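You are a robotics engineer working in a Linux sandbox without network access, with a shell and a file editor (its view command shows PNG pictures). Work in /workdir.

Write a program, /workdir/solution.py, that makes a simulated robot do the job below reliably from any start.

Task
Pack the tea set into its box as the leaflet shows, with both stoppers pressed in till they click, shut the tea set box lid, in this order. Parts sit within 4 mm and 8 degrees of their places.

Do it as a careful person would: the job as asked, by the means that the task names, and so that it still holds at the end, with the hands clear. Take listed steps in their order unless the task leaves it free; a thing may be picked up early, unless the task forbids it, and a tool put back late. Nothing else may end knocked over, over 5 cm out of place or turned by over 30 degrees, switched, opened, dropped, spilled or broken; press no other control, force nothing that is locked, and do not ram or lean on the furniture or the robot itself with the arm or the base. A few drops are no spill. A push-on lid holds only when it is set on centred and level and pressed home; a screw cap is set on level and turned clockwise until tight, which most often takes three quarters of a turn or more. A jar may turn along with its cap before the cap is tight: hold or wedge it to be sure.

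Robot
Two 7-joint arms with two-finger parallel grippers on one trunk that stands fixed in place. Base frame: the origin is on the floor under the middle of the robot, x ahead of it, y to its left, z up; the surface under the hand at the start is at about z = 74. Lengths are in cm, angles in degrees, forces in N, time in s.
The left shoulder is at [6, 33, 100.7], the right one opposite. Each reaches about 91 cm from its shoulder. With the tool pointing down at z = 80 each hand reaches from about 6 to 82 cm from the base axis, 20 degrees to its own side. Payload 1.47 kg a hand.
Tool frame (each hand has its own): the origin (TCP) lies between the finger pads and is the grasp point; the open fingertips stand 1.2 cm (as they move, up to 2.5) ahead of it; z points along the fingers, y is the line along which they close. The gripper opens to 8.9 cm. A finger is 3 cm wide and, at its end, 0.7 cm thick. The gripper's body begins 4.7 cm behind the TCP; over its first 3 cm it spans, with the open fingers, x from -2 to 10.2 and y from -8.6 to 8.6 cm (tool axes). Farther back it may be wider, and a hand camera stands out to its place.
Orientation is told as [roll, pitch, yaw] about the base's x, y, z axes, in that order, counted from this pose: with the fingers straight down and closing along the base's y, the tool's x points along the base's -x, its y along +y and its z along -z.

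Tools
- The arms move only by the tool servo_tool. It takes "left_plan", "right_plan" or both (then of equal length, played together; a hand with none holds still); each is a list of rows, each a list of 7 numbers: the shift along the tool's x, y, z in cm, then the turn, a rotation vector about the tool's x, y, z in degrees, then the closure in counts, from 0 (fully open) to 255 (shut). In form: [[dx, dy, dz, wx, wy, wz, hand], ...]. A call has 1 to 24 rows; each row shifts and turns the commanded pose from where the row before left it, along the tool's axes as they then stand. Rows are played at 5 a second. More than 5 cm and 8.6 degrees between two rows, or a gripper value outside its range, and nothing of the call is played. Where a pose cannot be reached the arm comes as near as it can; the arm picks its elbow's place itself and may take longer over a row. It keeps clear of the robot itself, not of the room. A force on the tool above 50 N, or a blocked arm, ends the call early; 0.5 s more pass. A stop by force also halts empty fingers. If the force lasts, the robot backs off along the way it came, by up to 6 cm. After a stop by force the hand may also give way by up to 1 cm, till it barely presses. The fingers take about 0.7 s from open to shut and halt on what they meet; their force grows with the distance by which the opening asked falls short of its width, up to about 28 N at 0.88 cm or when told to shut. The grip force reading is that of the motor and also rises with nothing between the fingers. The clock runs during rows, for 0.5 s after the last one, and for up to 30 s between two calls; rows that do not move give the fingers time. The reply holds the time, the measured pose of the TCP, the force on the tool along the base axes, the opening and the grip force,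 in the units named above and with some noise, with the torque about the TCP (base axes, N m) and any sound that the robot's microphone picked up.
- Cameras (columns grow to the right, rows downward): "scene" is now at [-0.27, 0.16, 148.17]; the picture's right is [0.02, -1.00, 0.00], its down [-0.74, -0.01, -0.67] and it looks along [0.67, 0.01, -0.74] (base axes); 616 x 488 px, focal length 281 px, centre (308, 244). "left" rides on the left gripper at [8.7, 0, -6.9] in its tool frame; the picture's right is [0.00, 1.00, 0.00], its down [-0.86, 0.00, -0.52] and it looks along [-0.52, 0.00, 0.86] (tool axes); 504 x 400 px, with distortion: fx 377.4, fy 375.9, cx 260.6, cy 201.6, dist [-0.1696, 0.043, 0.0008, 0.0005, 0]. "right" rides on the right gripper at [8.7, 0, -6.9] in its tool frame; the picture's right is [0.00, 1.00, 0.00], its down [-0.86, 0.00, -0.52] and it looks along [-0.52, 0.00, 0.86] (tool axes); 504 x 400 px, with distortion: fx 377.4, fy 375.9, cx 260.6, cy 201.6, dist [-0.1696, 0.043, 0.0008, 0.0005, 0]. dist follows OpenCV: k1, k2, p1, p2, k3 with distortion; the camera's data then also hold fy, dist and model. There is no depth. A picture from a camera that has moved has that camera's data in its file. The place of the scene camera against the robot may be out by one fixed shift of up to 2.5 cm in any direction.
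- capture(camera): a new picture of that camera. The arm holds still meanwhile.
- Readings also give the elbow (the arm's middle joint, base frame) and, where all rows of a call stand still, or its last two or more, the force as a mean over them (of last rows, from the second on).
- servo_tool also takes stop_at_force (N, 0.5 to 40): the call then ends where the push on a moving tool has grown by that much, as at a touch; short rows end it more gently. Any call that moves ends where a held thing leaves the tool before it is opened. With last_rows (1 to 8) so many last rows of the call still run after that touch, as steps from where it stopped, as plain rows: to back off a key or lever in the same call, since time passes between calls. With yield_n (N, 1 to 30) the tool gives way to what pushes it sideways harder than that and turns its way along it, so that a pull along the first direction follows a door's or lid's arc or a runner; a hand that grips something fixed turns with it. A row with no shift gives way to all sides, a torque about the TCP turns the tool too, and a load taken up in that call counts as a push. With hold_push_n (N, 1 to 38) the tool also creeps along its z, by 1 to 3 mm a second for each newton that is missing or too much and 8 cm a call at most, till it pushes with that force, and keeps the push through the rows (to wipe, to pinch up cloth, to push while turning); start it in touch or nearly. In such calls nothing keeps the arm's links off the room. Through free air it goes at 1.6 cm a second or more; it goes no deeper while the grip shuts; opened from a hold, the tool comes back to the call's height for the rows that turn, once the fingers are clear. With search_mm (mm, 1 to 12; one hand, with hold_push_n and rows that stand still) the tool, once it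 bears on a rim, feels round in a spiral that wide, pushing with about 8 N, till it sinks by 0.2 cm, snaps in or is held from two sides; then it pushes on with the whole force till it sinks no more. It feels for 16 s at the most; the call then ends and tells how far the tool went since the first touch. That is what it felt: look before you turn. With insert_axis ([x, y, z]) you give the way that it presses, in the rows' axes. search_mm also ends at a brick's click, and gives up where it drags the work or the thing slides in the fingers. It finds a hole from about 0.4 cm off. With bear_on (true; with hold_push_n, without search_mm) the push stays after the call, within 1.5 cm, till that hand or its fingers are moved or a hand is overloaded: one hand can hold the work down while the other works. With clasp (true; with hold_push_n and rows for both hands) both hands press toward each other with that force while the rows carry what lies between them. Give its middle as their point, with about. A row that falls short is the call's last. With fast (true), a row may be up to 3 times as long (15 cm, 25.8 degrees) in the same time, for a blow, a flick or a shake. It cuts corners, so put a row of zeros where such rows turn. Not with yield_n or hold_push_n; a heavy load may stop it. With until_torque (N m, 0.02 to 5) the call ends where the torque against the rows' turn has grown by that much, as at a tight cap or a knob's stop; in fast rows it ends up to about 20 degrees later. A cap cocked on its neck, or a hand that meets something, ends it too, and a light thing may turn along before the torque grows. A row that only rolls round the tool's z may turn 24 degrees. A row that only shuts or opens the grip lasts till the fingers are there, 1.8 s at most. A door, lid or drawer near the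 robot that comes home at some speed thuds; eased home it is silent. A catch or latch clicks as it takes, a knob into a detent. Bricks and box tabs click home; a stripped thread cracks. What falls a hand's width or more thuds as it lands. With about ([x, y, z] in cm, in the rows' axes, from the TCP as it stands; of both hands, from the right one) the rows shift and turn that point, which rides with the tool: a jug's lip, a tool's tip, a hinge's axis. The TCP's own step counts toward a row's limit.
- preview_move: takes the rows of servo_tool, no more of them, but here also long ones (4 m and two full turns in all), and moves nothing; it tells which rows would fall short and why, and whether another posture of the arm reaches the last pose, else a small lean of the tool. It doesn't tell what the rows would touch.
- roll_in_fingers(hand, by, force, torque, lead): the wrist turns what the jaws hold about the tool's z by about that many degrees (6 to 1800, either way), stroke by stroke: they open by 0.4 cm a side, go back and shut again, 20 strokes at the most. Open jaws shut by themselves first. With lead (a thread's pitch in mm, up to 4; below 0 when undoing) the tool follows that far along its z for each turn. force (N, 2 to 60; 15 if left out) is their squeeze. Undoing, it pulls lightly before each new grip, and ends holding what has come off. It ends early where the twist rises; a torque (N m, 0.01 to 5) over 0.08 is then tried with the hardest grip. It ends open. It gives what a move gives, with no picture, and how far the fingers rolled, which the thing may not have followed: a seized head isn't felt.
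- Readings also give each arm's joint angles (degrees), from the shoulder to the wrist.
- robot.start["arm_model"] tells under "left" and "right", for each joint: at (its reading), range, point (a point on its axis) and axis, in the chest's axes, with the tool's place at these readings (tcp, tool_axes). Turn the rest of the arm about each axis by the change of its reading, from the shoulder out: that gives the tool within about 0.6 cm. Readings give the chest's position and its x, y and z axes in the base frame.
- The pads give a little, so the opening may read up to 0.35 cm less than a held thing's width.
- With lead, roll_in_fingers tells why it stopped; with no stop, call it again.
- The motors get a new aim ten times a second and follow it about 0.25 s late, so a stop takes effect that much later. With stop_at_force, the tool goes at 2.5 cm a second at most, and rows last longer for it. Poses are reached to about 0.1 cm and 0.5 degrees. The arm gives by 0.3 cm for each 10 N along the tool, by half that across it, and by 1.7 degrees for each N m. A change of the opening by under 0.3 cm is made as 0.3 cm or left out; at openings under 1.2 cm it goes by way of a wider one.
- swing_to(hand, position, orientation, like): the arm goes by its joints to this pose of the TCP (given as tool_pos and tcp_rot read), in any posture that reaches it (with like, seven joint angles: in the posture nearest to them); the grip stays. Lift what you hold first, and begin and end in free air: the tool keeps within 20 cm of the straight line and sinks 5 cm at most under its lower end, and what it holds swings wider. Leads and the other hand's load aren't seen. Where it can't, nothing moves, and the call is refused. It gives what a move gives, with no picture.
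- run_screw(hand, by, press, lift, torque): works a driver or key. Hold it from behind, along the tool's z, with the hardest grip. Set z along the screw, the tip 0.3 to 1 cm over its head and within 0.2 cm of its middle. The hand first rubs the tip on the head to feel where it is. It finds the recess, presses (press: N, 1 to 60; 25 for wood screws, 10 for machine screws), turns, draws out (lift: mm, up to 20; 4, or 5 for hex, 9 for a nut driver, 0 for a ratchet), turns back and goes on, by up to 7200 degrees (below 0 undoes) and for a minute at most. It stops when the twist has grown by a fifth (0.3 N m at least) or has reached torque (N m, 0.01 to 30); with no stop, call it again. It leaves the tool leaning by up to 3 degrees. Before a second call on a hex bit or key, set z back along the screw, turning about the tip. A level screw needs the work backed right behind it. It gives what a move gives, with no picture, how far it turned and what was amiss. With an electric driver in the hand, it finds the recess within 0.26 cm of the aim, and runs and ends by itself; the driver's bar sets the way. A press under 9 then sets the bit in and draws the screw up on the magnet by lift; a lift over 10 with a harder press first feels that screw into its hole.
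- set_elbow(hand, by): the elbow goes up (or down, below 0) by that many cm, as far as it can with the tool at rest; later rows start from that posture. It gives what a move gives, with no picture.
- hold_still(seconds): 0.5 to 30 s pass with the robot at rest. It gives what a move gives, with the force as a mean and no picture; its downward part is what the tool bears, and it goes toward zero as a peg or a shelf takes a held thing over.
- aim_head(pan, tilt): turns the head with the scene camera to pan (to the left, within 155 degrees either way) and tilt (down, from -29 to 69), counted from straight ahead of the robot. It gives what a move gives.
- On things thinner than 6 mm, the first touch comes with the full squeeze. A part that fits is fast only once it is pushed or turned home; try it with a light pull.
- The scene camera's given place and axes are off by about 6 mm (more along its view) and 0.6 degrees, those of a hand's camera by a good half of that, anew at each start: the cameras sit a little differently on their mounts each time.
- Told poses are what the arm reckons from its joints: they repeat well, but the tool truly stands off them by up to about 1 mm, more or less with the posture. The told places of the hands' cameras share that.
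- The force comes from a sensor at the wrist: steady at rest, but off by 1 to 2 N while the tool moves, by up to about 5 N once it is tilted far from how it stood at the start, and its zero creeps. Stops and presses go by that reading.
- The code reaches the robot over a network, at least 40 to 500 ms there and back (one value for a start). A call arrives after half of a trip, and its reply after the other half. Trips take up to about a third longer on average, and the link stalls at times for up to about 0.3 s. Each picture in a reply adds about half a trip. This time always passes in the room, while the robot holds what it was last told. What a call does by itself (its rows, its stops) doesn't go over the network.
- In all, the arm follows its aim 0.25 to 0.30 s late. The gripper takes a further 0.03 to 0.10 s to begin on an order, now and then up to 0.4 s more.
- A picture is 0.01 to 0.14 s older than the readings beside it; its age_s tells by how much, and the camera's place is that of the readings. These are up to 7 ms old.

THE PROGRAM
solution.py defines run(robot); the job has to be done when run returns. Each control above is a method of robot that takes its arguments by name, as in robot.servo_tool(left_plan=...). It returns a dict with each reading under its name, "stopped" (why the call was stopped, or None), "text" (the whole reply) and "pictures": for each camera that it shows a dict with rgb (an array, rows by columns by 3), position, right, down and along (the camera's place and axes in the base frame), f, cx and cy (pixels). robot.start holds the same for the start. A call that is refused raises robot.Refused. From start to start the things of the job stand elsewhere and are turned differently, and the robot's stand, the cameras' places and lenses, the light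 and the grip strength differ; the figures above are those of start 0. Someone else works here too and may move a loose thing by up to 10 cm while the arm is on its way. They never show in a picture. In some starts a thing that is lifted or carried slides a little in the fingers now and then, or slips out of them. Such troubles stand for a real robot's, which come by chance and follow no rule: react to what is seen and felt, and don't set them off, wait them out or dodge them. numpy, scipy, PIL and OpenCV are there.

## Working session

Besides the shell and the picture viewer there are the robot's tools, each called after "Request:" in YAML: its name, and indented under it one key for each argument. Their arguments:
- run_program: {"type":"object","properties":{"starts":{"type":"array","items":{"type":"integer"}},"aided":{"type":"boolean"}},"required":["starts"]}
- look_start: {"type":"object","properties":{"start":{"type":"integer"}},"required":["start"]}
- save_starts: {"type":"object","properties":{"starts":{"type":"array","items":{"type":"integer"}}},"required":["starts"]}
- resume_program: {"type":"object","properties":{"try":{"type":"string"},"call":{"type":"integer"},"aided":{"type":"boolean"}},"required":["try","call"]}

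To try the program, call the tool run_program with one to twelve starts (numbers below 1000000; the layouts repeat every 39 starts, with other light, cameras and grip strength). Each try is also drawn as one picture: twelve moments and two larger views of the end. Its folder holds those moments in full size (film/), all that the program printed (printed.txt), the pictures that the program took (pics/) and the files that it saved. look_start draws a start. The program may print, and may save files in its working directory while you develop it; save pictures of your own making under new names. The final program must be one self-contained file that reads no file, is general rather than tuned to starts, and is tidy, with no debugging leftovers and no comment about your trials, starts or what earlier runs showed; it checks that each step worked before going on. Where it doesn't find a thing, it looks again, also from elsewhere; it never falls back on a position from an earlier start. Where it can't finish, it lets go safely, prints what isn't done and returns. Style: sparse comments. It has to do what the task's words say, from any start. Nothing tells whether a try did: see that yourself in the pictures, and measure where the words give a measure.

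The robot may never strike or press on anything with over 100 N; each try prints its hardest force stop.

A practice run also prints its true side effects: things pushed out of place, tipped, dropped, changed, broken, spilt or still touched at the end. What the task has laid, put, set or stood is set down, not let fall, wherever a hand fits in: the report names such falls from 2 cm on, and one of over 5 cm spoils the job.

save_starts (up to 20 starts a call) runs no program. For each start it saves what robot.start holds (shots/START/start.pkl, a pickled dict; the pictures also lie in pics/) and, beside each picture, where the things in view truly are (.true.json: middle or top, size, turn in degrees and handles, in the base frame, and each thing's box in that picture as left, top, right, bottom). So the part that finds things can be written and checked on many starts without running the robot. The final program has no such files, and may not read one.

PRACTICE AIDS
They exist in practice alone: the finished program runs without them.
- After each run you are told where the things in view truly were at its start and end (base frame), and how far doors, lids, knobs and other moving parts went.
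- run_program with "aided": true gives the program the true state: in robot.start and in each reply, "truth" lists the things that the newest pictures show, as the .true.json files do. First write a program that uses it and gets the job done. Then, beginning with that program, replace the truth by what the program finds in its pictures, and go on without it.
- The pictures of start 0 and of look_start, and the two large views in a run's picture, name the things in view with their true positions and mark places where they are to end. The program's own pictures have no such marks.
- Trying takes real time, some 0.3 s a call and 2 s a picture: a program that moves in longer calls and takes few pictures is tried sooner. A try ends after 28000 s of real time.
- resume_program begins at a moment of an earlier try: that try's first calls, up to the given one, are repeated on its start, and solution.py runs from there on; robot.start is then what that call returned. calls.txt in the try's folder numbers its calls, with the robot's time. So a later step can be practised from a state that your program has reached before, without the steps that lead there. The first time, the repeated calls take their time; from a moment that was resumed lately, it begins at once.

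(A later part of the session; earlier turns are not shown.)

Request:
run_program:
  starts: [133,134,135,136,137,138,139,140,141,144]
  aided: true

```text
start 133: the program ran to its end; ended at 722 s after 441 calls; force stops 0; side effects: none; picture: runs/048_start133/film.png
truly, at the start (base frame, cm): tea set box middle [50.0, -1.0, 75.8], turned -90.0 degrees; celadon pot middle [68.7, 24.3, 76.4], turned -87.0 degrees; celadon pot lid middle [57.2, 22.7, 75.4], turned 92.0 degrees; celadon pitcher middle [70.6, -20.2, 76.6], turned 17.0 degrees; celadon strainer middle [55.4, -25.1, 75.2], turned 97.0 degrees; small caddy middle [50.0, 36.4, 76.5], turned 163.0 degrees; small caddy middle [47.8, -41.9, 76.5], turned -89.0 degrees; celadon cup middle [43.7, 24.1, 75.5], turned -126.0 degrees; celadon cup middle [31.8, 13.1, 75.5], turned 57.0 degrees; celadon cup middle [34.8, 22.7, 75.5], turned 134.0 degrees; celadon cup middle [39.5, -37.2, 75.5], turned 153.0 degrees; celadon cup middle [38.4, -27.1, 75.5], turned 80.0 degrees; celadon cup middle [52.1, -33.4, 75.5], turned 22.0 degrees; clay tea pet middle [33.8, 34.5, 75.4], turned -34.0 degrees; clay lid rest middle [34.3, -13.0, 75.3], turned -40.0 degrees; bamboo scoop middle [65.1, -33.5, 74.7], turned -73.0 degrees
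truly, at the end (base frame, cm): tea set box middle [50.1, -1.0, 75.8], turned -90.0 degrees; celadon pot middle [56.2, 2.6, 77.2], turned -89.0 degrees; celadon pot lid middle [56.2, 1.9, 80.0], turned -90.0 degrees; celadon pitcher middle [55.9, -7.1, 77.4], turned -93.0 degrees; celadon strainer middle [56.0, -7.2, 80.2], turned 96.0 degrees; small caddy middle [56.0, 12.6, 77.3], turned 168.0 degrees; bamboo scoop middle [48.6, -1.5, 77.5], turned -90.0 degrees; caddy stopper middle [56.0, 12.6, 80.1], turned 171.0 degrees; caddy stopper middle [56.1, -14.7, 80.1], turned -4.0 degrees; tea set box lid middle [50.0, -1.0, 81.1], turned to -0.0 degrees (shut 0.0, open 108.0); cup box middle [40.5, -59.5, 76.2], turned -87.0 degrees; tea brick middle [50.0, -59.5, 75.3], turned -87.0 degrees
truly, parts that move: tea set box lid turns from 0 (shut) to 108 (open) degrees: -0 at the start, -0 to -0 on the way, -0 at the end
[72] Setback: the black caddy is not where it was seen
[279] Setback: the scoop does not sit well
[441] The tea set is packed and the lid is shut.
calls 441 pics 88 cpu 54

start 134: the program ran to its end; ended at 513 s after 346 calls; force stops 0; side effects: none; picture: runs/048_start134/film.png
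truly, at the start (base frame, cm): tea set box middle [59.1, 8.8, 75.8], turned -86.0 degrees; celadon pot middle [59.6, 36.7, 76.4], turned -97.0 degrees; celadon pot lid middle [70.1, 34.2, 75.4], turned 159.0 degrees; celadon pitcher middle [51.8, -18.7, 76.6], turned -124.0 degrees; celadon strainer middle [57.0, -31.3, 75.2], turned 91.0 degrees; small caddy middle [57.2, 46.8, 76.5], turned 86.0 degrees; small caddy middle [41.6, -10.3, 76.5], turned -20.0 degrees; celadon cup middle [44.1, 35.1, 75.5], turned 145.0 degrees; celadon cup middle [36.1, 31.7, 75.5], turned -89.0 degrees; celadon cup middle [39.7, 4.3, 75.5], turned 11.0 degrees; celadon cup middle [39.5, -20.6, 75.5], turned 46.0 degrees; celadon cup middle [65.5, -37.4, 75.5], turned -106.0 degrees; celadon cup middle [45.3, -35.5, 75.5], turned 162.0 degrees; clay tea pet middle [39.8, 45.3, 75.4], turned 41.0 degrees; clay lid rest middle [33.8, -9.7, 75.3], turned 171.0 degrees; bamboo scoop middle [64.8, -22.5, 74.7], turned -103.0 degrees
truly, at the end (base frame, cm): tea set box middle [59.1, 8.8, 75.8], turned -86.0 degrees; celadon pot middle [64.8, 12.9, 77.2], turned -86.0 degrees; celadon pot lid middle [64.9, 12.0, 80.0], turned -87.0 degrees; celadon pitcher middle [65.5, 3.0, 77.4], turned -87.0 degrees; celadon strainer middle [65.5, 3.1, 80.2], turned 109.0 degrees; small caddy middle [64.3, 22.9, 77.3], turned 89.0 degrees; small caddy middle [65.9, -4.5, 77.3], turned -17.0 degrees; celadon cup middle [51.4, 17.1, 77.4], turned 118.0 degrees; celadon cup middle [51.8, 11.2, 77.4], turned -86.0 degrees; celadon cup middle [52.2, 5.4, 77.4], turned 49.0 degrees; celadon cup middle [52.6, -0.4, 77.4], turned 150.0 degrees; bamboo scoop middle [58.0, 8.2, 77.5], turned -87.0 degrees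; caddy stopper middle [64.3, 22.9, 80.1], turned -11.0 degrees; caddy stopper middle [65.9, -4.5, 80.1], turned 90.0 degrees; tea set box lid middle [59.0, 8.8, 81.1], turned to -0.0 degrees (shut 0.0, open 108.0); cup box middle [40.5, -49.5, 76.2], turned -87.0 degrees
truly, parts that move: tea set box lid turns from 0 (shut) to 108 (open) degrees: -0 at the start, -0 to -0 on the way, -0 at the end
[346] The tea set is packed and the lid is shut.
calls 346 pics 72 cpu 32

start 135: the program ran to its end; ended at 588 s after 348 calls; force stops 0; side effects: none; picture: runs/048_start135/film.png
truly, at the start (base frame, cm): tea set box middle [69.5, 8.0, 75.8], turned -88.0 degrees; celadon pot middle [72.0, 32.9, 76.4], turned -173.0 degrees; celadon pot lid middle [59.4, 31.7, 75.4], turned 175.0 degrees; celadon pitcher middle [49.0, -12.6, 76.6], turned -122.0 degrees; celadon strainer middle [28.5, -30.8, 75.2], turned -63.0 degrees; small caddy middle [29.9, 41.0, 76.5], turned 153.0 degrees; small caddy middle [37.8, -32.1, 76.5], turned -18.0 degrees; celadon cup middle [48.7, 33.1, 75.5], turned 121.0 degrees; celadon cup middle [35.9, 27.6, 75.5], turned 61.0 degrees; celadon cup middle [45.9, 23.0, 75.5], turned 113.0 degrees; celadon cup middle [41.4, -23.5, 75.5], turned 67.0 degrees; celadon cup middle [36.3, -1.7, 75.5], turned -138.0 degrees; celadon cup middle [36.8, -11.6, 75.5], turned -119.0 degrees; clay tea pet middle [35.9, 14.9, 75.4], turned -156.0 degrees; clay lid rest middle [52.1, -24.6, 75.3], turned -138.0 degrees; bamboo scoop middle [56.6, -37.3, 74.7], turned 24.0 degrees
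truly, at the end (base frame, cm): tea set box middle [69.6, 8.0, 75.8], turned -88.0 degrees; celadon pot middle [75.3, 11.8, 77.2], turned -88.0 degrees; celadon pot lid middle [75.3, 11.1, 80.0], turned -89.0 degrees; celadon pitcher middle [75.8, 2.1, 77.4], turned -88.0 degrees; celadon strainer middle [75.9, 2.1, 80.2], turned -77.0 degrees; tea set box lid middle [69.5, 8.0, 81.1], turned to -0.0 degrees (shut 0.0, open 108.0); cup box middle [35.5, -54.5, 76.2], turned -87.0 degrees; tea brick middle [45.0, -54.5, 75.3], turned -87.0 degrees
truly, parts that move: tea set box lid turns from 0 (shut) to 108 (open) degrees: -0 at the start, -0 to -0 on the way, -0 at the end
[231] Setback: the cup is not where it was seen
[348] The tea set is packed and the lid is shut.
calls 348 pics 73 cpu 36

start 136: the program ran to its end; ended at 835 s after 471 calls; force stops 0; side effects: none; picture: runs/048_start136/film.png
truly, at the start (base frame, cm): tea set box middle [58.6, 5.0, 75.8], turned 175.0 degrees; celadon pot middle [68.5, 27.1, 76.4], turned 50.0 degrees; celadon pot lid middle [35.1, 17.6, 75.4], turned -37.0 degrees; celadon strainer middle [70.0, -27.4, 75.2], turned 69.0 degrees; small caddy middle [50.5, 37.5, 76.5], turned -88.0 degrees; small caddy middle [45.6, -37.8, 76.5], turned -17.0 degrees; celadon cup middle [42.8, 25.4, 75.5], turned 105.0 degrees; celadon cup middle [36.4, 34.7, 75.5], turned -114.0 degrees; celadon cup middle [57.1, 27.4, 75.5], turned 142.0 degrees; celadon cup middle [43.2, -20.7, 75.5], turned 32.0 degrees; celadon cup middle [35.4, -17.1, 75.5], turned -90.0 degrees; clay tea pet middle [46.6, 44.6, 75.4], turned 7.0 degrees; clay lid rest middle [42.8, -11.8, 75.3], turned 135.0 degrees; bamboo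 scoop middle [58.1, -37.7, 74.7], turned 144.0 degrees; caddy stopper middle [39.9, 45.1, 75.1], turned -156.0 degrees; caddy stopper middle [35.5, -32.8, 75.1], turned 64.0 degrees
truly, at the end (base frame, cm): tea set box middle [58.5, 4.9, 75.8], turned 175.0 degrees; celadon pot middle [61.7, -1.3, 77.2], turned 175.0 degrees; celadon pot lid middle [60.8, -1.0, 80.0], turned 174.0 degrees; celadon pitcher middle [51.9, -0.5, 77.4], turned 175.0 degrees; celadon strainer middle [51.8, -0.6, 80.2], turned 63.0 degrees; small caddy middle [71.7, -2.3, 77.3], turned -95.0 degrees; small caddy middle [44.3, 0.2, 77.3], turned -23.0 degrees; bamboo scoop middle [58.1, 6.3, 77.5], turned 175.0 degrees; caddy stopper middle [71.7, -2.3, 80.1], turned -162.0 degrees; caddy stopper middle [44.3, 0.2, 80.1], turned 58.0 degrees; tea set box lid middle [58.5, 5.0, 81.1], turned to -0.0 degrees (shut 0.0, open 108.0); cup box middle [40.5, -54.5, 76.2], turned -87.0 degrees; tea brick middle [50.0, -54.5, 75.3], turned -87.0 degrees
truly, parts that move: tea set box lid turns from 0 (shut) to 108 (open) degrees: -0 at the start, -0 to -0 on the way, -0 at the end
[47] Setback: the white caddy is not where it was seen
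[76] Setback: the black caddy is not where it was seen
[471] The tea set is packed and the lid is shut.
calls 471 pics 88 cpu 54

start 137: the program ran to its end; ended at 758 s after 435 calls; force stops 0; side effects: none; picture: runs/048_start137/film.png
truly, at the start (base frame, cm): tea set box middle [56.2, 6.4, 75.8], turned -175.0 degrees; celadon pot middle [82.6, 29.7, 76.4], turned -79.0 degrees; celadon pot lid middle [73.2, 27.4, 75.4], turned -147.0 degrees; celadon strainer middle [66.5, -25.9, 75.2], turned -8.0 degrees; small caddy middle [50.5, 45.6, 76.5], turned 63.0 degrees; small caddy middle [40.8, -36.8, 76.5], turned -83.0 degrees; celadon cup middle [49.1, 28.3, 75.5], turned -72.0 degrees; celadon cup middle [60.4, 27.1, 75.5], turned 67.0 degrees; celadon cup middle [38.8, 29.4, 75.5], turned -44.0 degrees; celadon cup middle [57.2, -34.1, 75.5], turned -89.0 degrees; celadon cup middle [45.0, -29.0, 75.5], turned -162.0 degrees; celadon cup middle [43.0, -19.7, 75.5], turned -65.0 degrees; clay tea pet middle [42.5, 38.6, 75.4], turned 94.0 degrees; clay lid rest middle [67.3, -40.4, 75.3], turned -107.0 degrees; bamboo scoop middle [75.1, -22.4, 74.7], turned -96.0 degrees; caddy stopper middle [51.0, 36.0, 75.1], turned -121.0 degrees
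truly, at the end (base frame, cm): tea set box middle [56.2, 6.4, 75.8], turned -175.0 degrees; celadon pot middle [60.4, 0.7, 77.2], turned -174.0 degrees; celadon pot lid middle [59.6, 0.8, 80.0], turned -174.0 degrees; celadon pitcher middle [50.6, -0.1, 77.4], turned -176.0 degrees; celadon strainer middle [50.7, -0.2, 80.2], turned -2.0 degrees; small caddy middle [70.3, 1.6, 77.3], turned 38.0 degrees; small caddy middle [43.2, -0.8, 77.3], turned -92.0 degrees; bamboo scoop middle [55.6, 7.5, 77.5], turned -175.0 degrees; caddy stopper middle [70.3, 1.6, 80.1], turned -116.0 degrees; caddy stopper middle [43.2, -0.8, 80.1], turned -94.0 degrees; tea set box lid middle [56.2, 6.4, 81.1], turned to -0.0 degrees (shut 0.0, open 108.0); cup box middle [45.5, -54.5, 76.2], turned -87.0 degrees
truly, parts that move: tea set box lid turns from 0 (shut) to 108 (open) degrees: -0 at the start, -0 to -0 on the way, -0 at the end
[252] Setback: the scoop does not sit well
[257] Setback: no grip for the scoop
[292] Setback: the cup is not where it was seen
[433] The tea set is packed and the lid is shut.
calls 433 pics 85 cpu 37

start 138: the program ran to its end; ended at 580 s after 365 calls; force stops 0; side effects: none; picture: runs/048_start138/film.png
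truly, at the start (base frame, cm): tea set box middle [46.8, 7.6, 75.8], turned -88.0 degrees; celadon pot middle [68.0, 38.8, 76.4], turned -157.0 degrees; celadon pot lid middle [49.0, 34.3, 75.4], turned 96.0 degrees; celadon pitcher middle [64.1, -17.7, 76.6], turned 35.0 degrees; celadon strainer middle [60.5, -27.2, 75.2], turned 103.0 degrees; small caddy middle [25.7, 24.1, 76.5], turned 61.0 degrees; small caddy middle [58.0, -39.8, 76.5], turned 117.0 degrees; celadon cup middle [56.4, 32.6, 75.5], turned 164.0 degrees; celadon cup middle [28.5, -4.0, 75.5], turned -64.0 degrees; celadon cup middle [44.2, -31.4, 75.5], turned -65.0 degrees; celadon cup middle [30.3, -39.2, 75.5], turned 47.0 degrees; celadon cup middle [51.3, -19.8, 75.5], turned 112.0 degrees; clay tea pet middle [32.9, 32.9, 75.4], turned -65.0 degrees; clay lid rest middle [42.8, -21.9, 75.3], turned 81.0 degrees; bamboo scoop middle [44.7, -40.1, 74.7], turned 16.0 degrees; caddy stopper middle [42.8, 43.2, 75.1], turned 92.0 degrees
truly, at the end (base frame, cm): tea set box middle [46.8, 7.7, 75.8], turned -88.0 degrees; celadon pot middle [52.7, 11.5, 77.2], turned -87.0 degrees; celadon pot lid middle [52.8, 10.7, 80.0], turned -88.0 degrees; celadon pitcher middle [53.0, 1.7, 77.4], turned -88.0 degrees; celadon strainer middle [53.0, 1.9, 80.2], turned 105.0 degrees; small caddy middle [52.3, 21.5, 77.3], turned 79.0 degrees; small caddy middle [53.4, -5.7, 77.3], turned 106.0 degrees; celadon cup middle [39.5, 16.2, 77.4], turned 166.0 degrees; celadon cup middle [40.4, -7.3, 77.4], turned 48.0 degrees; celadon cup middle [39.9, 4.5, 77.4], turned -57.0 degrees; celadon cup middle [40.1, -1.3, 77.4], turned 35.0 degrees; celadon cup middle [39.6, 10.4, 77.4], turned 62.0 degrees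; bamboo scoop middle [45.5, 7.2, 77.5], turned 93.0 degrees; caddy stopper middle [52.3, 21.5, 80.1], turned 95.0 degrees; caddy stopper middle [53.4, -5.7, 80.1], turned 64.0 degrees; tea set box lid middle [46.8, 7.7, 81.1], turned to -0.0 degrees (shut 0.0, open 108.0)
truly, parts that move: tea set box lid turns from 0 (shut) to 108 (open) degrees: -0 at the start, -0 to -0 on the way, -0 at the end
[133] Setback: the black stopper is not where it was seen
[365] The tea set is packed and the lid is shut.
calls 365 pics 74 cpu 39

start 139: the program ran to its end; ended at 639 s after 421 calls; force stops 0; side effects: none; picture: runs/048_start139/film.png
truly, at the start (base frame, cm): tea set box middle [45.8, -6.7, 75.8], turned -89.0 degrees; celadon pot middle [55.9, 29.2, 76.4], turned -87.0 degrees; celadon pot lid middle [64.0, 11.6, 75.4], turned -23.0 degrees; celadon pitcher middle [57.7, -30.6, 76.6], turned -115.0 degrees; celadon strainer middle [59.4, -53.0, 75.2], turned 169.0 degrees; small caddy middle [47.0, 29.7, 76.5], turned 86.0 degrees; small caddy middle [41.3, -42.7, 76.5], turned -32.0 degrees; celadon cup middle [33.2, 16.9, 75.5], turned 169.0 degrees; celadon cup middle [73.1, 14.8, 75.5], turned -54.0 degrees; celadon cup middle [42.9, 16.2, 75.5], turned 82.0 degrees; celadon cup middle [29.1, -16.2, 75.5], turned 147.0 degrees; celadon cup middle [50.5, -48.7, 75.5], turned -17.0 degrees; celadon cup middle [36.7, -50.9, 75.5], turned 92.0 degrees; clay tea pet middle [32.5, 30.8, 75.4], turned -51.0 degrees; clay lid rest middle [44.2, -32.3, 75.3], turned 3.0 degrees; bamboo scoop middle [65.8, -35.1, 74.7], turned 78.0 degrees
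truly, at the end (base frame, cm): tea set box middle [45.8, -6.8, 75.8], turned -89.0 degrees; small caddy middle [52.2, -20.4, 77.3], turned -31.0 degrees; celadon cup middle [38.9, -21.5, 77.4], turned -68.0 degrees; celadon cup middle [38.9, -15.6, 77.4], turned 92.0 degrees; clay lid rest middle [45.2, -18.8, 77.5], turned 4.0 degrees; tea set box lid middle [45.7, -6.8, 81.1], turned to -0.0 degrees (shut 0.0, open 108.0); cup box middle [35.5, -64.5, 76.2], turned -87.0 degrees; tea brick middle [45.0, -64.5, 75.3], turned -87.0 degrees
truly, parts that move: tea set box lid turns from 0 (shut) to 108 (open) degrees: -0 at the start, -0 to -0 on the way, -0 at the end
[421] The tea set is packed and the lid is shut.
calls 421 pics 80 cpu 50

start 140: the program ran to its end; ended at 696 s after 437 calls; force stops 0; side effects: none; picture: runs/048_start140/film.png
truly, at the start (base frame, cm): tea set box middle [45.4, 9.2, 75.8], turned -89.0 degrees; celadon pot middle [65.2, 44.0, 76.4], turned -42.0 degrees; celadon pot lid middle [41.8, 44.2, 75.4], turned -95.0 degrees; celadon strainer middle [39.0, -38.6, 75.2], turned 82.0 degrees; small caddy middle [51.3, 41.1, 76.5], turned 87.0 degrees; small caddy middle [65.0, -10.2, 76.5], turned 14.0 degrees; celadon cup middle [40.7, 35.4, 75.5], turned -80.0 degrees; celadon cup middle [28.8, 30.3, 75.5], turned 153.0 degrees; celadon cup middle [29.6, -2.2, 75.5], turned -2.0 degrees; celadon cup middle [41.8, -17.8, 75.5], turned 68.0 degrees; celadon cup middle [51.4, -35.2, 75.5], turned -92.0 degrees; clay tea pet middle [32.9, 47.9, 75.4], turned -165.0 degrees; clay lid rest middle [40.9, -26.7, 75.3], turned 114.0 degrees; bamboo scoop middle [56.1, -27.7, 74.7], turned -168.0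 degrees; caddy stopper middle [28.1, 20.0, 75.1], turned -46.0 degrees; caddy stopper middle [53.7, -17.7, 75.1], turned -75.0 degrees
truly, at the end (base frame, cm): tea set box middle [45.5, 9.1, 75.8], turned -89.0 degrees; celadon pot middle [51.4, 12.8, 77.2], turned -89.0 degrees; celadon pot lid middle [51.5, 12.1, 80.0], turned -90.0 degrees; celadon pitcher middle [51.6, 3.1, 77.4], turned -89.0 degrees; celadon strainer middle [51.6, 3.0, 80.2], turned 83.0 degrees; small caddy middle [51.3, 22.8, 77.3], turned 57.0 degrees; small caddy middle [51.7, -4.7, 77.3], turned 16.0 degrees; celadon cup middle [38.5, -5.7, 77.4], turned -119.0 degrees; celadon cup middle [38.4, 6.1, 77.4], turned 124.0 degrees; celadon cup middle [38.3, 18.0, 77.4], turned 73.0 degrees; celadon cup middle [38.4, 12.0, 77.4], turned 84.0 degrees; celadon cup middle [38.4, 0.3, 77.4], turned -91.0 degrees; bamboo scoop middle [44.2, 8.7, 77.5], turned -91.0 degrees; caddy stopper middle [51.3, 22.8, 80.1], turned -46.0 degrees; caddy stopper middle [51.7, -4.7, 80.1], turned -73.0 degrees; tea set box lid middle [45.4, 9.1, 81.1], turned to -0.0 degrees (shut 0.0, open 108.0)
truly, parts that move: tea set box lid turns from 0 (shut) to 108 (open) degrees: -0 at the start, -0 to -0 on the way, -0 at the end
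[436] The tea set is packed and the lid is shut.
calls 436 pics 81 cpu 59

start 141: the program ran to its end; ended at 952 s after 570 calls; force stops 0; side effects: none; picture: runs/048_start141/film.png
truly, at the start (base frame, cm): tea set box middle [62.7, 1.0, 75.8], turned -85.0 degrees; celadon pot middle [61.3, 31.9, 76.4], turned -39.0 degrees; celadon pot lid middle [41.8, 6.2, 75.4], turned 20.0 degrees; celadon pitcher middle [27.0, -11.7, 76.6], turned -51.0 degrees; celadon strainer middle [59.3, -27.3, 75.2], turned -121.0 degrees; small caddy middle [48.5, 33.5, 76.5], turned -21.0 degrees; small caddy middle [35.7, -30.8, 76.5], turned 80.0 degrees; celadon cup middle [37.4, 25.1, 75.5], turned 90.0 degrees; celadon cup middle [26.6, 25.4, 75.5], turned 81.0 degrees; celadon cup middle [26.1, 34.2, 75.5], turned -108.0 degrees; celadon cup middle [37.7, -19.0, 75.5], turned 162.0 degrees; celadon cup middle [25.3, -33.3, 75.5], turned 101.0 degrees; celadon cup middle [33.4, 1.1, 75.5], turned -112.0 degrees; clay tea pet middle [43.3, 13.6, 75.4], turned 96.0 degrees; clay lid rest middle [24.5, -1.6, 75.3], turned -79.0 degrees; bamboo scoop middle [55.8, -44.8, 74.7], turned -38.0 degrees
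truly, at the end (base frame, cm): tea set box middle [62.6, 1.0, 75.8], turned -85.0 degrees; celadon pot middle [68.3, 5.0, 77.2], turned -86.0 degrees; celadon pot lid middle [68.4, 4.4, 80.0], turned -85.0 degrees; celadon pitcher middle [69.1, -4.5, 77.4], turned -84.0 degrees; celadon strainer middle [69.2, -4.6, 80.2], turned -101.0 degrees; small caddy middle [67.4, 15.1, 77.3], turned -46.0 degrees; small caddy middle [69.8, -12.0, 77.3], turned 85.0 degrees; celadon cup middle [37.4, 25.1, 75.5], turned 90.0 degrees; celadon cup middle [26.6, 25.4, 75.5], turned 81.0 degrees; celadon cup middle [26.1, 34.2, 75.5], turned -108.0 degrees; celadon cup middle [37.7, -19.0, 75.5], turned 162.0 degrees; celadon cup middle [25.3, -33.3, 75.5], turned 101.0 degrees; celadon cup middle [33.4, 1.1, 75.5], turned -112.0 degrees; clay tea pet middle [43.3, 13.6, 75.4], turned 96.0 degrees; clay lid rest middle [24.5, -1.6, 75.3], turned -79.0 degrees; bamboo scoop middle [55.8, -44.8, 74.7], turned -38.0 degrees
[156] Setback: the left hand did not arrive: stopped (left hand): the held thing left the tool; the commanded pose is now the measured one
[356] Setback: no black stopper was found
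[530] Setback: no black stopper was found
aborted
calls 570 pics 150 cpu 105

start 144: the program ran to its end; ended at 728 s after 468 calls; force stops 0; side effects: none; picture: runs/048_start144/film.png
truly, at the start (base frame, cm): tea set box middle [43.8, 7.7, 75.8], turned -86.0 degrees; celadon pot middle [52.7, 45.9, 76.4], turned -97.0 degrees; celadon pot lid middle [37.1, 37.1, 75.4], turned -90.0 degrees; celadon strainer middle [60.9, -24.3, 75.2], turned 178.0 degrees; small caddy middle [43.8, 38.5, 76.5], turned 178.0 degrees; small caddy middle [51.2, -25.5, 76.5], turned -152.0 degrees; celadon cup middle [42.5, 47.6, 75.5], turned 67.0 degrees; celadon cup middle [27.6, 34.0, 75.5], turned -33.0 degrees; celadon cup middle [23.2, 4.2, 75.5], turned -115.0 degrees; celadon cup middle [28.4, -35.4, 75.5], turned -35.0 degrees; celadon cup middle [23.1, -12.0, 75.5], turned -171.0 degrees; clay tea pet middle [24.7, 49.0, 75.4], turned 146.0 degrees; clay lid rest middle [42.3, -19.6, 75.3], turned -112.0 degrees; bamboo scoop middle [50.4, -38.9, 74.7], turned -121.0 degrees; caddy stopper middle [33.0, -17.1, 75.1], turned 103.0 degrees; tea set box lid middle [61.7, 8.9, 87.3], turned to 108.0 degrees (shut 0.0, open 108.0)
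truly, at the end (base frame, cm): tea set box middle [43.8, 7.6, 75.8], turned -86.0 degrees; celadon pot middle [49.5, 11.6, 77.2], turned -85.0 degrees; celadon pot lid middle [49.6, 10.9, 80.0], turned -85.0 degrees; celadon pitcher middle [50.2, 2.0, 77.4], turned -86.0 degrees; celadon strainer middle [50.3, 1.8, 80.2], turned -178.0 degrees; small caddy middle [48.8, 21.7, 77.3], turned -163.0 degrees; small caddy middle [50.8, -5.7, 77.3], turned -163.0 degrees; celadon cup middle [36.1, 15.9, 77.4], turned 87.0 degrees; celadon cup middle [36.6, 10.1, 77.4], turned 51.0 degrees; celadon cup middle [37.5, -1.6, 77.4], turned -14.0 degrees; celadon cup middle [36.9, 4.2, 77.4], turned 177.0 degrees; bamboo scoop middle [42.5, 7.0, 77.5], turned -86.0 degrees; caddy stopper middle [48.8, 21.7, 80.1], turned -158.0 degrees; caddy stopper middle [50.8, -5.7, 80.1], turned 92.0 degrees; tea set box lid middle [43.7, 7.6, 81.1], turned to -0.0 degrees (shut 0.0, open 108.0); cup box middle [30.5, -49.5, 76.2], turned -87.0 degrees
truly, parts that move: tea set box lid turns from 0 (shut) to 108 (open) degrees: 108 at the start, -0 to 108 on the way, -0 at the end
[468] The tea set is packed and the lid is shut.
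calls 468 pics 93 cpu 60
```

```bash
cd /workdir/dev; ./py sumrun.py 048 | cut -c1-400; ./py fin.py 048; sh tr.sh 048_start141 150 200 190 | grep -v "travel>go" 
```

```text
133(16) 441 calls: 72! black caddy is not where it was seen | 279 sit scoop False [0.1, -0.0, -0.13] y0 t0 | 279! scoop does not sit well | 291 rim scoop
134(17) 346 calls: 
135(18) 348 calls: 231! cup is not where it was seen
136(19) 471 calls: 47! white caddy is not where it was seen | 76! black caddy is not where it was seen | 285 sit pot lid True [0.07, -0.35, -0.05] y-1 t0
137(20) 433 calls: 252 sit scoop False [-0.02, 0.05, -0.07] y0 t0 | 252! scoop does not sit well | 257! Setback: no grip for the scoop | 292! cup is not where it was seen | 351 rim cup | 356 rim cup
138(21) 365 calls: 133! black stopper is not where it was seen
139(22) 421 calls: 
140(23) 436 calls: 
141(24) 568 calls: 156 LEFT TOOL | 156! left hand did not arrive: stopped (left hand): the hel | 156 LEFT TOOL | 356! Setback: no black stopper was found | 530! Setback: no black stopper was found
144(27) 468 calls: 
048_start133 88 unseen [] worst 0.22 
048_start134 72 unseen [] worst 0.19 
048_start135 73 unseen ['black stopper'] worst 0.23 
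048_start136 88 unseen [] worst 0.38 pot lid@87 [ 0.16 -0.34  0.06] y-1 t0
048_start137 85 unseen [] worst 0.18 
048_start138 74 unseen [] worst 0.33 pot lid@73 [0.29 0.14 0.06] y-1 t0
048_start139 80 unseen ['white stopper'] worst 0.21 
048_start140 81 unseen [] worst 0.19 
048_start141 150 unseen ['white stopper', 'black stopper', 'lid rest', 'scoop', 'tea pet', 'cup', 'cup', 'cup', 'cup', 'cup', 'cup'] worst 0.27 
048_start144 93 unseen [] worst 0.19 
151 PIC 41 left reach_for>look>look
 judge [('black stopper', 0.7, 1.0, [0.02, -0.08])]
 ## reach_for ('black stopper', ([26.93, 10.35, 74.]), 0, 'left', ([26.52, 10.24, 77.71, 15. , 12.]), ([67.04, 15.2 , 82.76, 5.11, 12.]), (0.0), None)
152 247 l take>align>line 2 [26.55 10.19 80.71] [0. 11.9 -165.] F [0.5 -0.3 -0.1] o 5.28 0.1 
153 249 l pack>take>line 8 [26.55 10.21 77.69] [0. 11.9 -165.] F [0.5 -0.4 0.] o 5.28 0.0 
154 251 l pack>take>grip 1 [26.55 10.19 77.72] [0. 12. -165.] F [0.4 -0.2 0.2] o 3.92 22.8 
155 253 l pack>take>line 5 [26.52 10.18 81.69] [0. 12. -165.] F [0.7 0. -0.5] o 3.92 22.6 
156 255 l carry>go>swing 0 [67.07 15.32 86.73] [0.2 11.6 -174.6] F [0.4 -0.3 -0.4] o 2.84 0.2 stopped (left hand): the held thing left the tool; the commanded pose is now the measured 
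!! Setback: the left hand did not arrive: stopped (left hand): the held thing left the tool; the commanded pose is now the measured one
157 257 l recover>seek>line 6 [67.04 15.26 91.75] [0.2 11.7 -174.6] F [0.3 0. -0.2] o 3.12 0.0 
161 PIC 42 left close_up>look>look
163 PIC 43 left close_up>look>look
165 PIC 44 left close_up>look>look
168 PIC 45 left close_up>look>look
 ## any_way_up black stopper False match 0.07 lean 55 dir 85 [68.04 19.14 78.39]
170 PIC 46 left close_up>look>look
173 PIC 47 left close_up>look>look
175 PIC 48 left close_up>look>look
 ## any_way_up black stopper True match 0.20 lean 47 dir 84 [68.07 19.12 75.7]
 ## seek ('black stopper', ([67.46, 15.34, 83.01]), [('small caddy', [67.4, 15.1, 77.3], 0)])
177 PIC 49 left <genexpr>>survey>look>look
 ## note missing black stopper | extra 
179 PIC 50 left <genexpr>>survey>look>look
 ## note missing black stopper | extra 
181 PIC 51 left <genexpr>>survey>look>look
 ## note missing black stopper | extra 
183 PIC 52 left <genexpr>>survey>look>look
 ## note missing black stopper | extra 
184 298 l park>go>swing 0 [27.99 47.99 112.02] [-0.2 10.1 -169.7] F [0.2 -0.3 0.] o 8.88 0.0 
187 PIC 53 right <genexpr>>survey>look>look
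 ## note missing black stopper | extra 
189 PIC 54 right <genexpr>>survey>look>look
 ## note missing black stopper | extra 
191 PIC 55 right <genexpr>>survey>look>look
 ## note missing black stopper | extra 
192 313 r park>go>swing 0 [28.04 -48.06 111.99] [0. 10.4 169.8] F [0.2 -0.3 -0.6] o 8.88 0.1 
194 PIC 56 left <genexpr>>survey>look>look
 ## note missing black stopper | extra 
196 PIC 57 left <genexpr>>survey>look>look
 ## note missing black stopper | extra 
197 324 l park>go>swing 0 [27.97 48.01 112.04] [-0.1 10.2 -169.9] F [0.2 -0.4 -0.1] o 8.88 0.0 
199 PIC 58 right <genexpr>>survey>look>look
 ## note missing black stopper | extra 
200 331 r park>go>swing 0 [27.91 -48.01 112.] [0.2 10.2 169.8] F [0. 0.1 -0.7] o 8.88 0.1 
```

View /workdir/runs/048_start141/film.png

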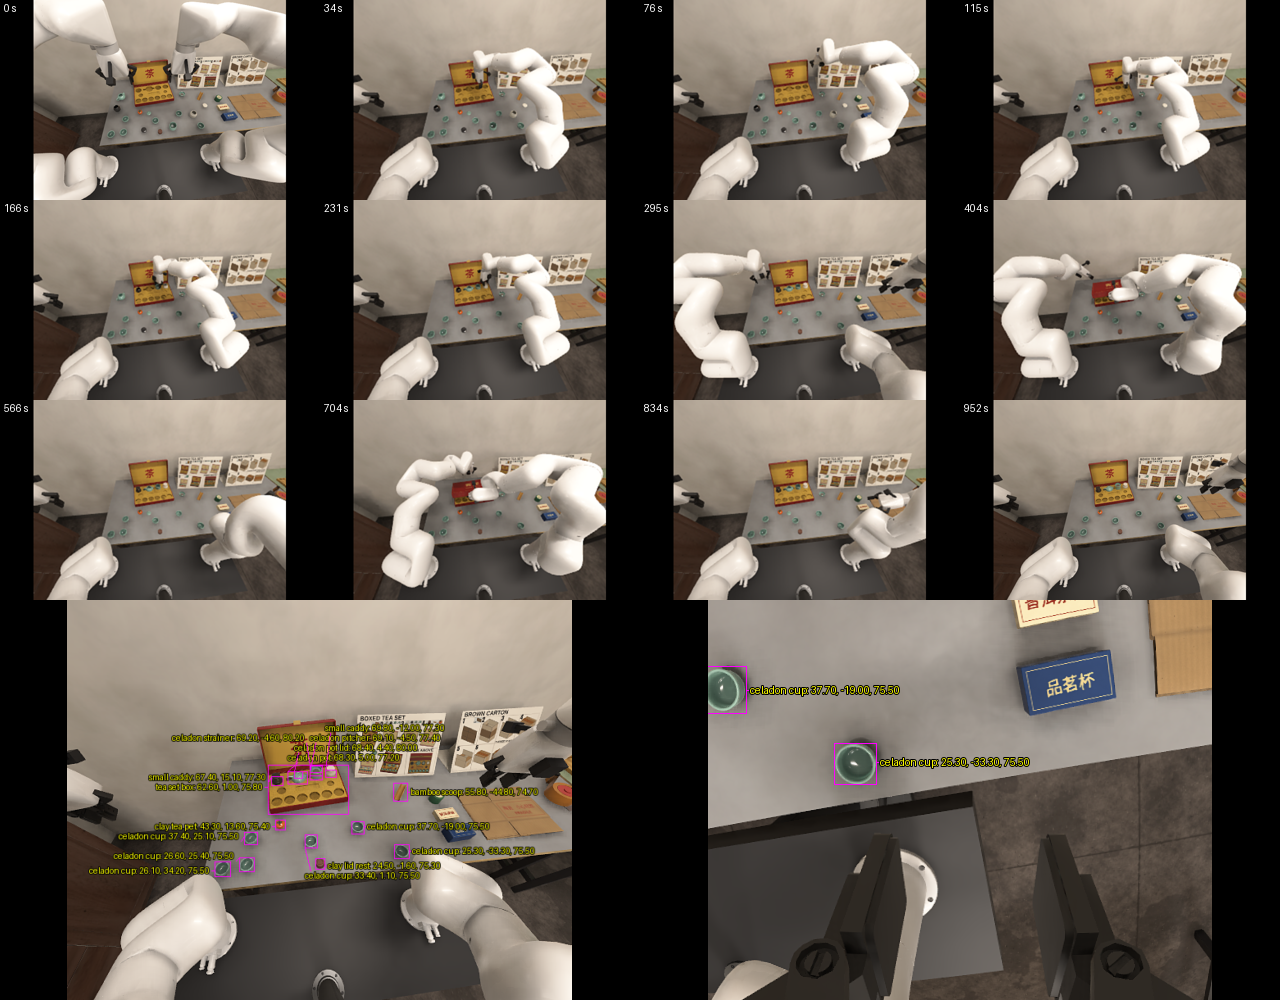

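```bash
cd /workdir/dev; cat > v1.py <<'EOF'
from pics import *
import sys
P=pics(sys.argv[1]); k=float(sys.argv[2])
sheet([Canvas(P[int(i)],k).out(i) for i in sys.argv[3:]],3 if k<1.3 else 2)
EOF
./py v1.py 048_start141 1 42 43 44 45 46 47; ./py - <<'EOF'
from pics import *
P=pickle.load(open('/workdir/runs/048_start141/pics.pkl','rb'))
for i,p in enumerate(P):
    t=[(t['centre'],t.get('tilt')) for t in p['truth'] if t['name']=='caddy stopper']
    if t and i>30: print(i,len(p['truth']),t)
EOF
```

```text
(no output)
```

View /workdir/dev/v.png

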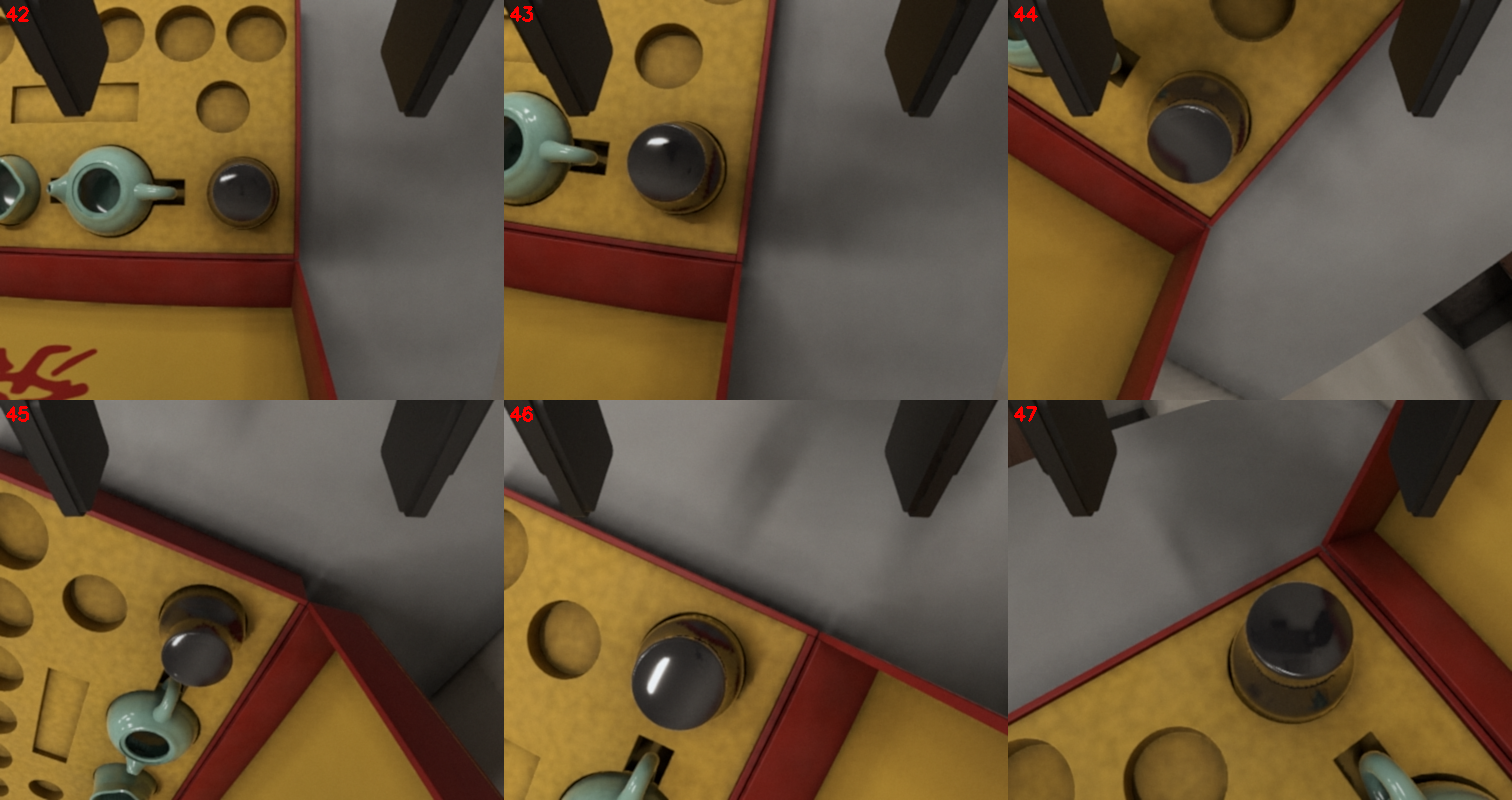

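```bash
cd /workdir; sed -n 240,362p src/c_vision.py; grep -h -B1 "left the tool" runs/04[4-8]*/trace.txt | grep "^[0-9]" | grep "left the tool" | cut -c1-90
```

```text
def likeness(view, kind, pose):
    """How much the picture looks like this kind at this pose, and the share of its outline in view."""
    edges = silhouette(view, kind, pose)
    pixels, normals = on_screen(view, edges, pose)
    shown = view.shows(apply(pose, edges[:, 0]))
    if shown.sum() < 12:
        return 0.0, 0.0
    pixels, normals, scale = pixels[shown], normals[shown], float(view.scale(pose[:3, 3]))

    def crisp(pixels, normals):
        return crispness(view, pixels, normals, max(1.5, 0.08 * scale)).mean()

    def around(*distances):
        return np.nan_to_num(view.sample(pixels[:, None] + normals[:, None] * np.c_[list(distances)] * scale), nan=4.0)

    inside, outside = around(-0.2, -0.4, -0.6), around(max(0.3, 3.5 / scale))
    table = np.percentile(around(1.0, 1.5)[..., 2], 65)
    heart = view.sample(view.project(apply(pose, circle(*kind.heart[:2], 16))))
    runs_on = coloured(outside, kind.colour, inside[..., 2].mean() + 0.4 if kind.colour == 'black' else table)
    sharp = crisp(pixels, normals)
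    signs = np.array([sharp, crisp(*on_screen(view, kind.inner, pose)) if kind.rings else sharp,
                      coloured(inside, kind.colour, table).mean(), 1 - runs_on.mean(),
                      (norm(outside[..., :2]) < 0.1).mean(), coloured(heart, kind.heart[2], table).mean()])
    return float(np.prod((0.1 + 0.9 * signs)**[0.75, 0.15, 0.3, 0.6, 0.25, 0.35])), shown.mean()


def any_way_up(views, kind, point, level):
    """The pose near the point at which a fallen part best fits the views, and how well it does."""
    def sign(view, pose):
        edges, top = silhouette(view, kind, pose), apply(pose, circle(*kind.heart[:2], 16))
        pixels, normals = on_screen(view, edges[view.shows(apply(pose, edges[:, 0]))], pose)
        scale = float(view.scale(point))
        if len(pixels) < 12:
            return 0.0
        table = np.percentile(np.nan_to_num(view.sample(pixels + 1.2 * scale * normals)[:, 2], nan=4.0), 65)
        facing = max((view.position - top[0]) @ pose[:3, 2] / norm(view.position - top[0]), 0)
        heart = coloured(view.sample(view.project(top)), kind.heart[2], table).mean()
        inside = coloured(view.sample(pixels - 0.4 * scale * normals), kind.colour, table).mean()
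        return crispness(view, pixels, normals, max(1.5, 0.08 * scale)).mean() * inside**0.2 * (1 + facing * (heart - 0.5) / 2)

    fits = []
    for lean in [0, 180, *SIDE_RESTS.get(kind, [])] if level else range(0, 181, 45):
        for turn in range(0, 360, 360 if kind.round and lean in (0, 180) else 30):
            turned = frame(turn=turn) @ frame(turn=(0, lean, 0))
            body = apply(turned, kind.body)
            pose, agree = fit(views, lambda view, T: silhouette(view, kind, T),
                              frame(point - [*body.mean(0)[:2], body[:, 2].min()]) @ turned,
                              (1, 1, 0, 0, 0, 15) if level else (1, 1, 1, 15, 15, 15), (1.0, 0.6, 0.3, 0.15),
                              axes=frame(point + 2 * UP))
            fits.append((pose, agree * np.mean([sign(view, pose) for view in views]) * (1.1 - lean_of(pose) / 900)))
    return max(fits, key=lambda one: one[1])


def blobs(view, floor=TABLE):
    """(kind, pose) for each patch of colour that could be a part standing at this height."""
    tone = cv2.GaussianBlur(view.tone, (0, 0), 1.2)
    scale = float(view.scale(view.point_at(view.centre, floor)[0]))
    shrink = max(1.0, scale / 2)
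    small = cv2.resize(np.clip(40 * tone[..., 2], 0, 255).astype(np.uint8), None, fx=1 / shrink, fy=1 / shrink)
    table = cv2.resize(cv2.medianBlur(small, 29), tuple(view.size.tolist())) / 40
    found = []
    for colour in dict.fromkeys(kind.patch[0] for kind in KINDS):
        mask = coloured(tone, colour, table) & (view.covered == 0)
        mask = cv2.morphologyEx(mask.astype(np.uint8), cv2.MORPH_OPEN, np.ones((3, 3)))
        mask = cv2.morphologyEx(mask, cv2.MORPH_CLOSE, np.ones((int(0.4 * scale) | 1,) * 2))
        holes, count = ndimage.label(mask == 0)
        mask[(np.bincount(holes.ravel(), minlength=count + 1) < 22 * scale**2)[holes]] = 1
        depth = cv2.GaussianBlur(cv2.distanceTransform(np.pad(mask, 1), cv2.DIST_L2, 5)[1:-1, 1:-1], (0, 0), 1.5)
        peaks = np.argwhere((depth == ndimage.maximum_filter(depth, int(2 * scale))) & (depth > 0.5 * scale)
                            & (depth < 6 * scale))
        labels, taken = ndimage.label(mask)[0], []
        for row, column in sorted(peaks.tolist(), key=lambda p: -depth[p[0], p[1]]):
            point, turn = view.point_at([column, row], floor + 1.8)[0], 0.0
            if colour == 'bamboo':
                patch = view.point_at(np.argwhere(labels == labels[row, column])[::5, ::-1], floor + 1)
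                if len(patch) < 5 or norm(np.ptp(patch, axis=0)) > 18:
                    continue
                point, turn = patch.mean(0), bearing(np.linalg.eigh(np.cov(patch[:, :2].T))[1][:, 1])
            if view.shows(point[None])[0] and all(norm(point - other) > 2.0 for other in taken):
                taken.append(point)
                found += [(kind, frame([*view.point_at(view.project(point), floor + kind.patch[1])[0, :2], floor], turn))
                          for kind in KINDS if kind.patch[0] == colour]
    return found


def search(view, edges, pose, reach, width, turns=(0,), brighter_outside=False):
    """The pose on a grid around the given one whose edges lie on the strongest steps."""
    shifts = np.arange(-reach, reach + 1e-6, 1.2 * width)
    poses = pose @ np.array([frame((x, y, 0), a) for x, y, a in grid(shifts, shifts, turns)])
    pixels, normals = on_screen(view, edges[view.shows(apply(pose, edges[:, 0]))], poses)
    normals = normals * max(2.0, width * float(view.scale(pose[:3, 3])))
    change = view.sample(pixels + normals) - view.sample(pixels - normals)
    score = np.clip(np.nan_to_num(change[..., 2] if brighter_outside else step_size(change)), -0.1, 0.3)
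    return poses[score.sum(1).argmax()]


@dataclass
class Sighting:
    kind: Kind
    pose: np.ndarray
    score: float
    shown: float


def judge(view, guesses):
    """Sightings for those of the guesses (kind, pose on the table) that the picture bears out."""
    sightings = []
    for kind, pose in guesses:
        pose = search(view, np.r_[silhouette(view, kind, pose, 32), kind.inner[::2]], pose, 1.3, 0.16,
                      (0,) if kind.round else (-5, 0, 5))
        if likeness(view, kind, pose)[0] > 0.15:
            pose, agree = fit_part([view], kind, pose, (1, 1, 0, 0, 0, 0 if kind.round else 10), (0.3, 0.2, 0.15))
            score, shown = likeness(view, kind, pose)
            score *= np.sqrt(agree) * min(1, shown / 0.7) * FAINT.get(kind, 1)
            if shown > 0.55 and score > 0.3:
                sightings.append(Sighting(kind, pose, score, shown))
    return sightings


def detect(view, sightings):
    """The sightings in one list for each thing, the likeliest first."""
    groups, taken = [], np.zeros(view.covered.shape, np.uint8)
    for one in sorted(sightings, key=lambda s: -s.score - 0.12 * s.kind.radius - 0.3 * (s.kind is BLACK_CADDY and s.score > 0.48)):
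119 220 l take_lid>travel>go>swing 0 [53.51 18.08 91.04] [-175.5   80.8   76.1] F [1.6 3.3
109 187 r fill>pack>take>line 5 [ 71.86 -12.37  85.47] [   0.   12. -130.] F [ 0.5 -0.3 -0
151 269 l fill>pack>take>line 5 [52.38 28.06 82.09] [   0.2    0.3 -121.1] F [-0.2 -0.4  0
108 192 l pack>carry>go>swing 0 [74.77 41.17 84.62] [   0.2   11.9 -142.3] F [ 0.4 -0.5  2
312 512 l fill>pack>take>line 6 [56.2  39.34 80.61] [  0.    0.1 -84.4] F [ 0.1 -0.4 -0.1]
156 255 l pack>carry>go>swing 0 [67.07 15.32 86.73] [   0.2   11.6 -174.6] F [ 0.4 -0.3 -0
```

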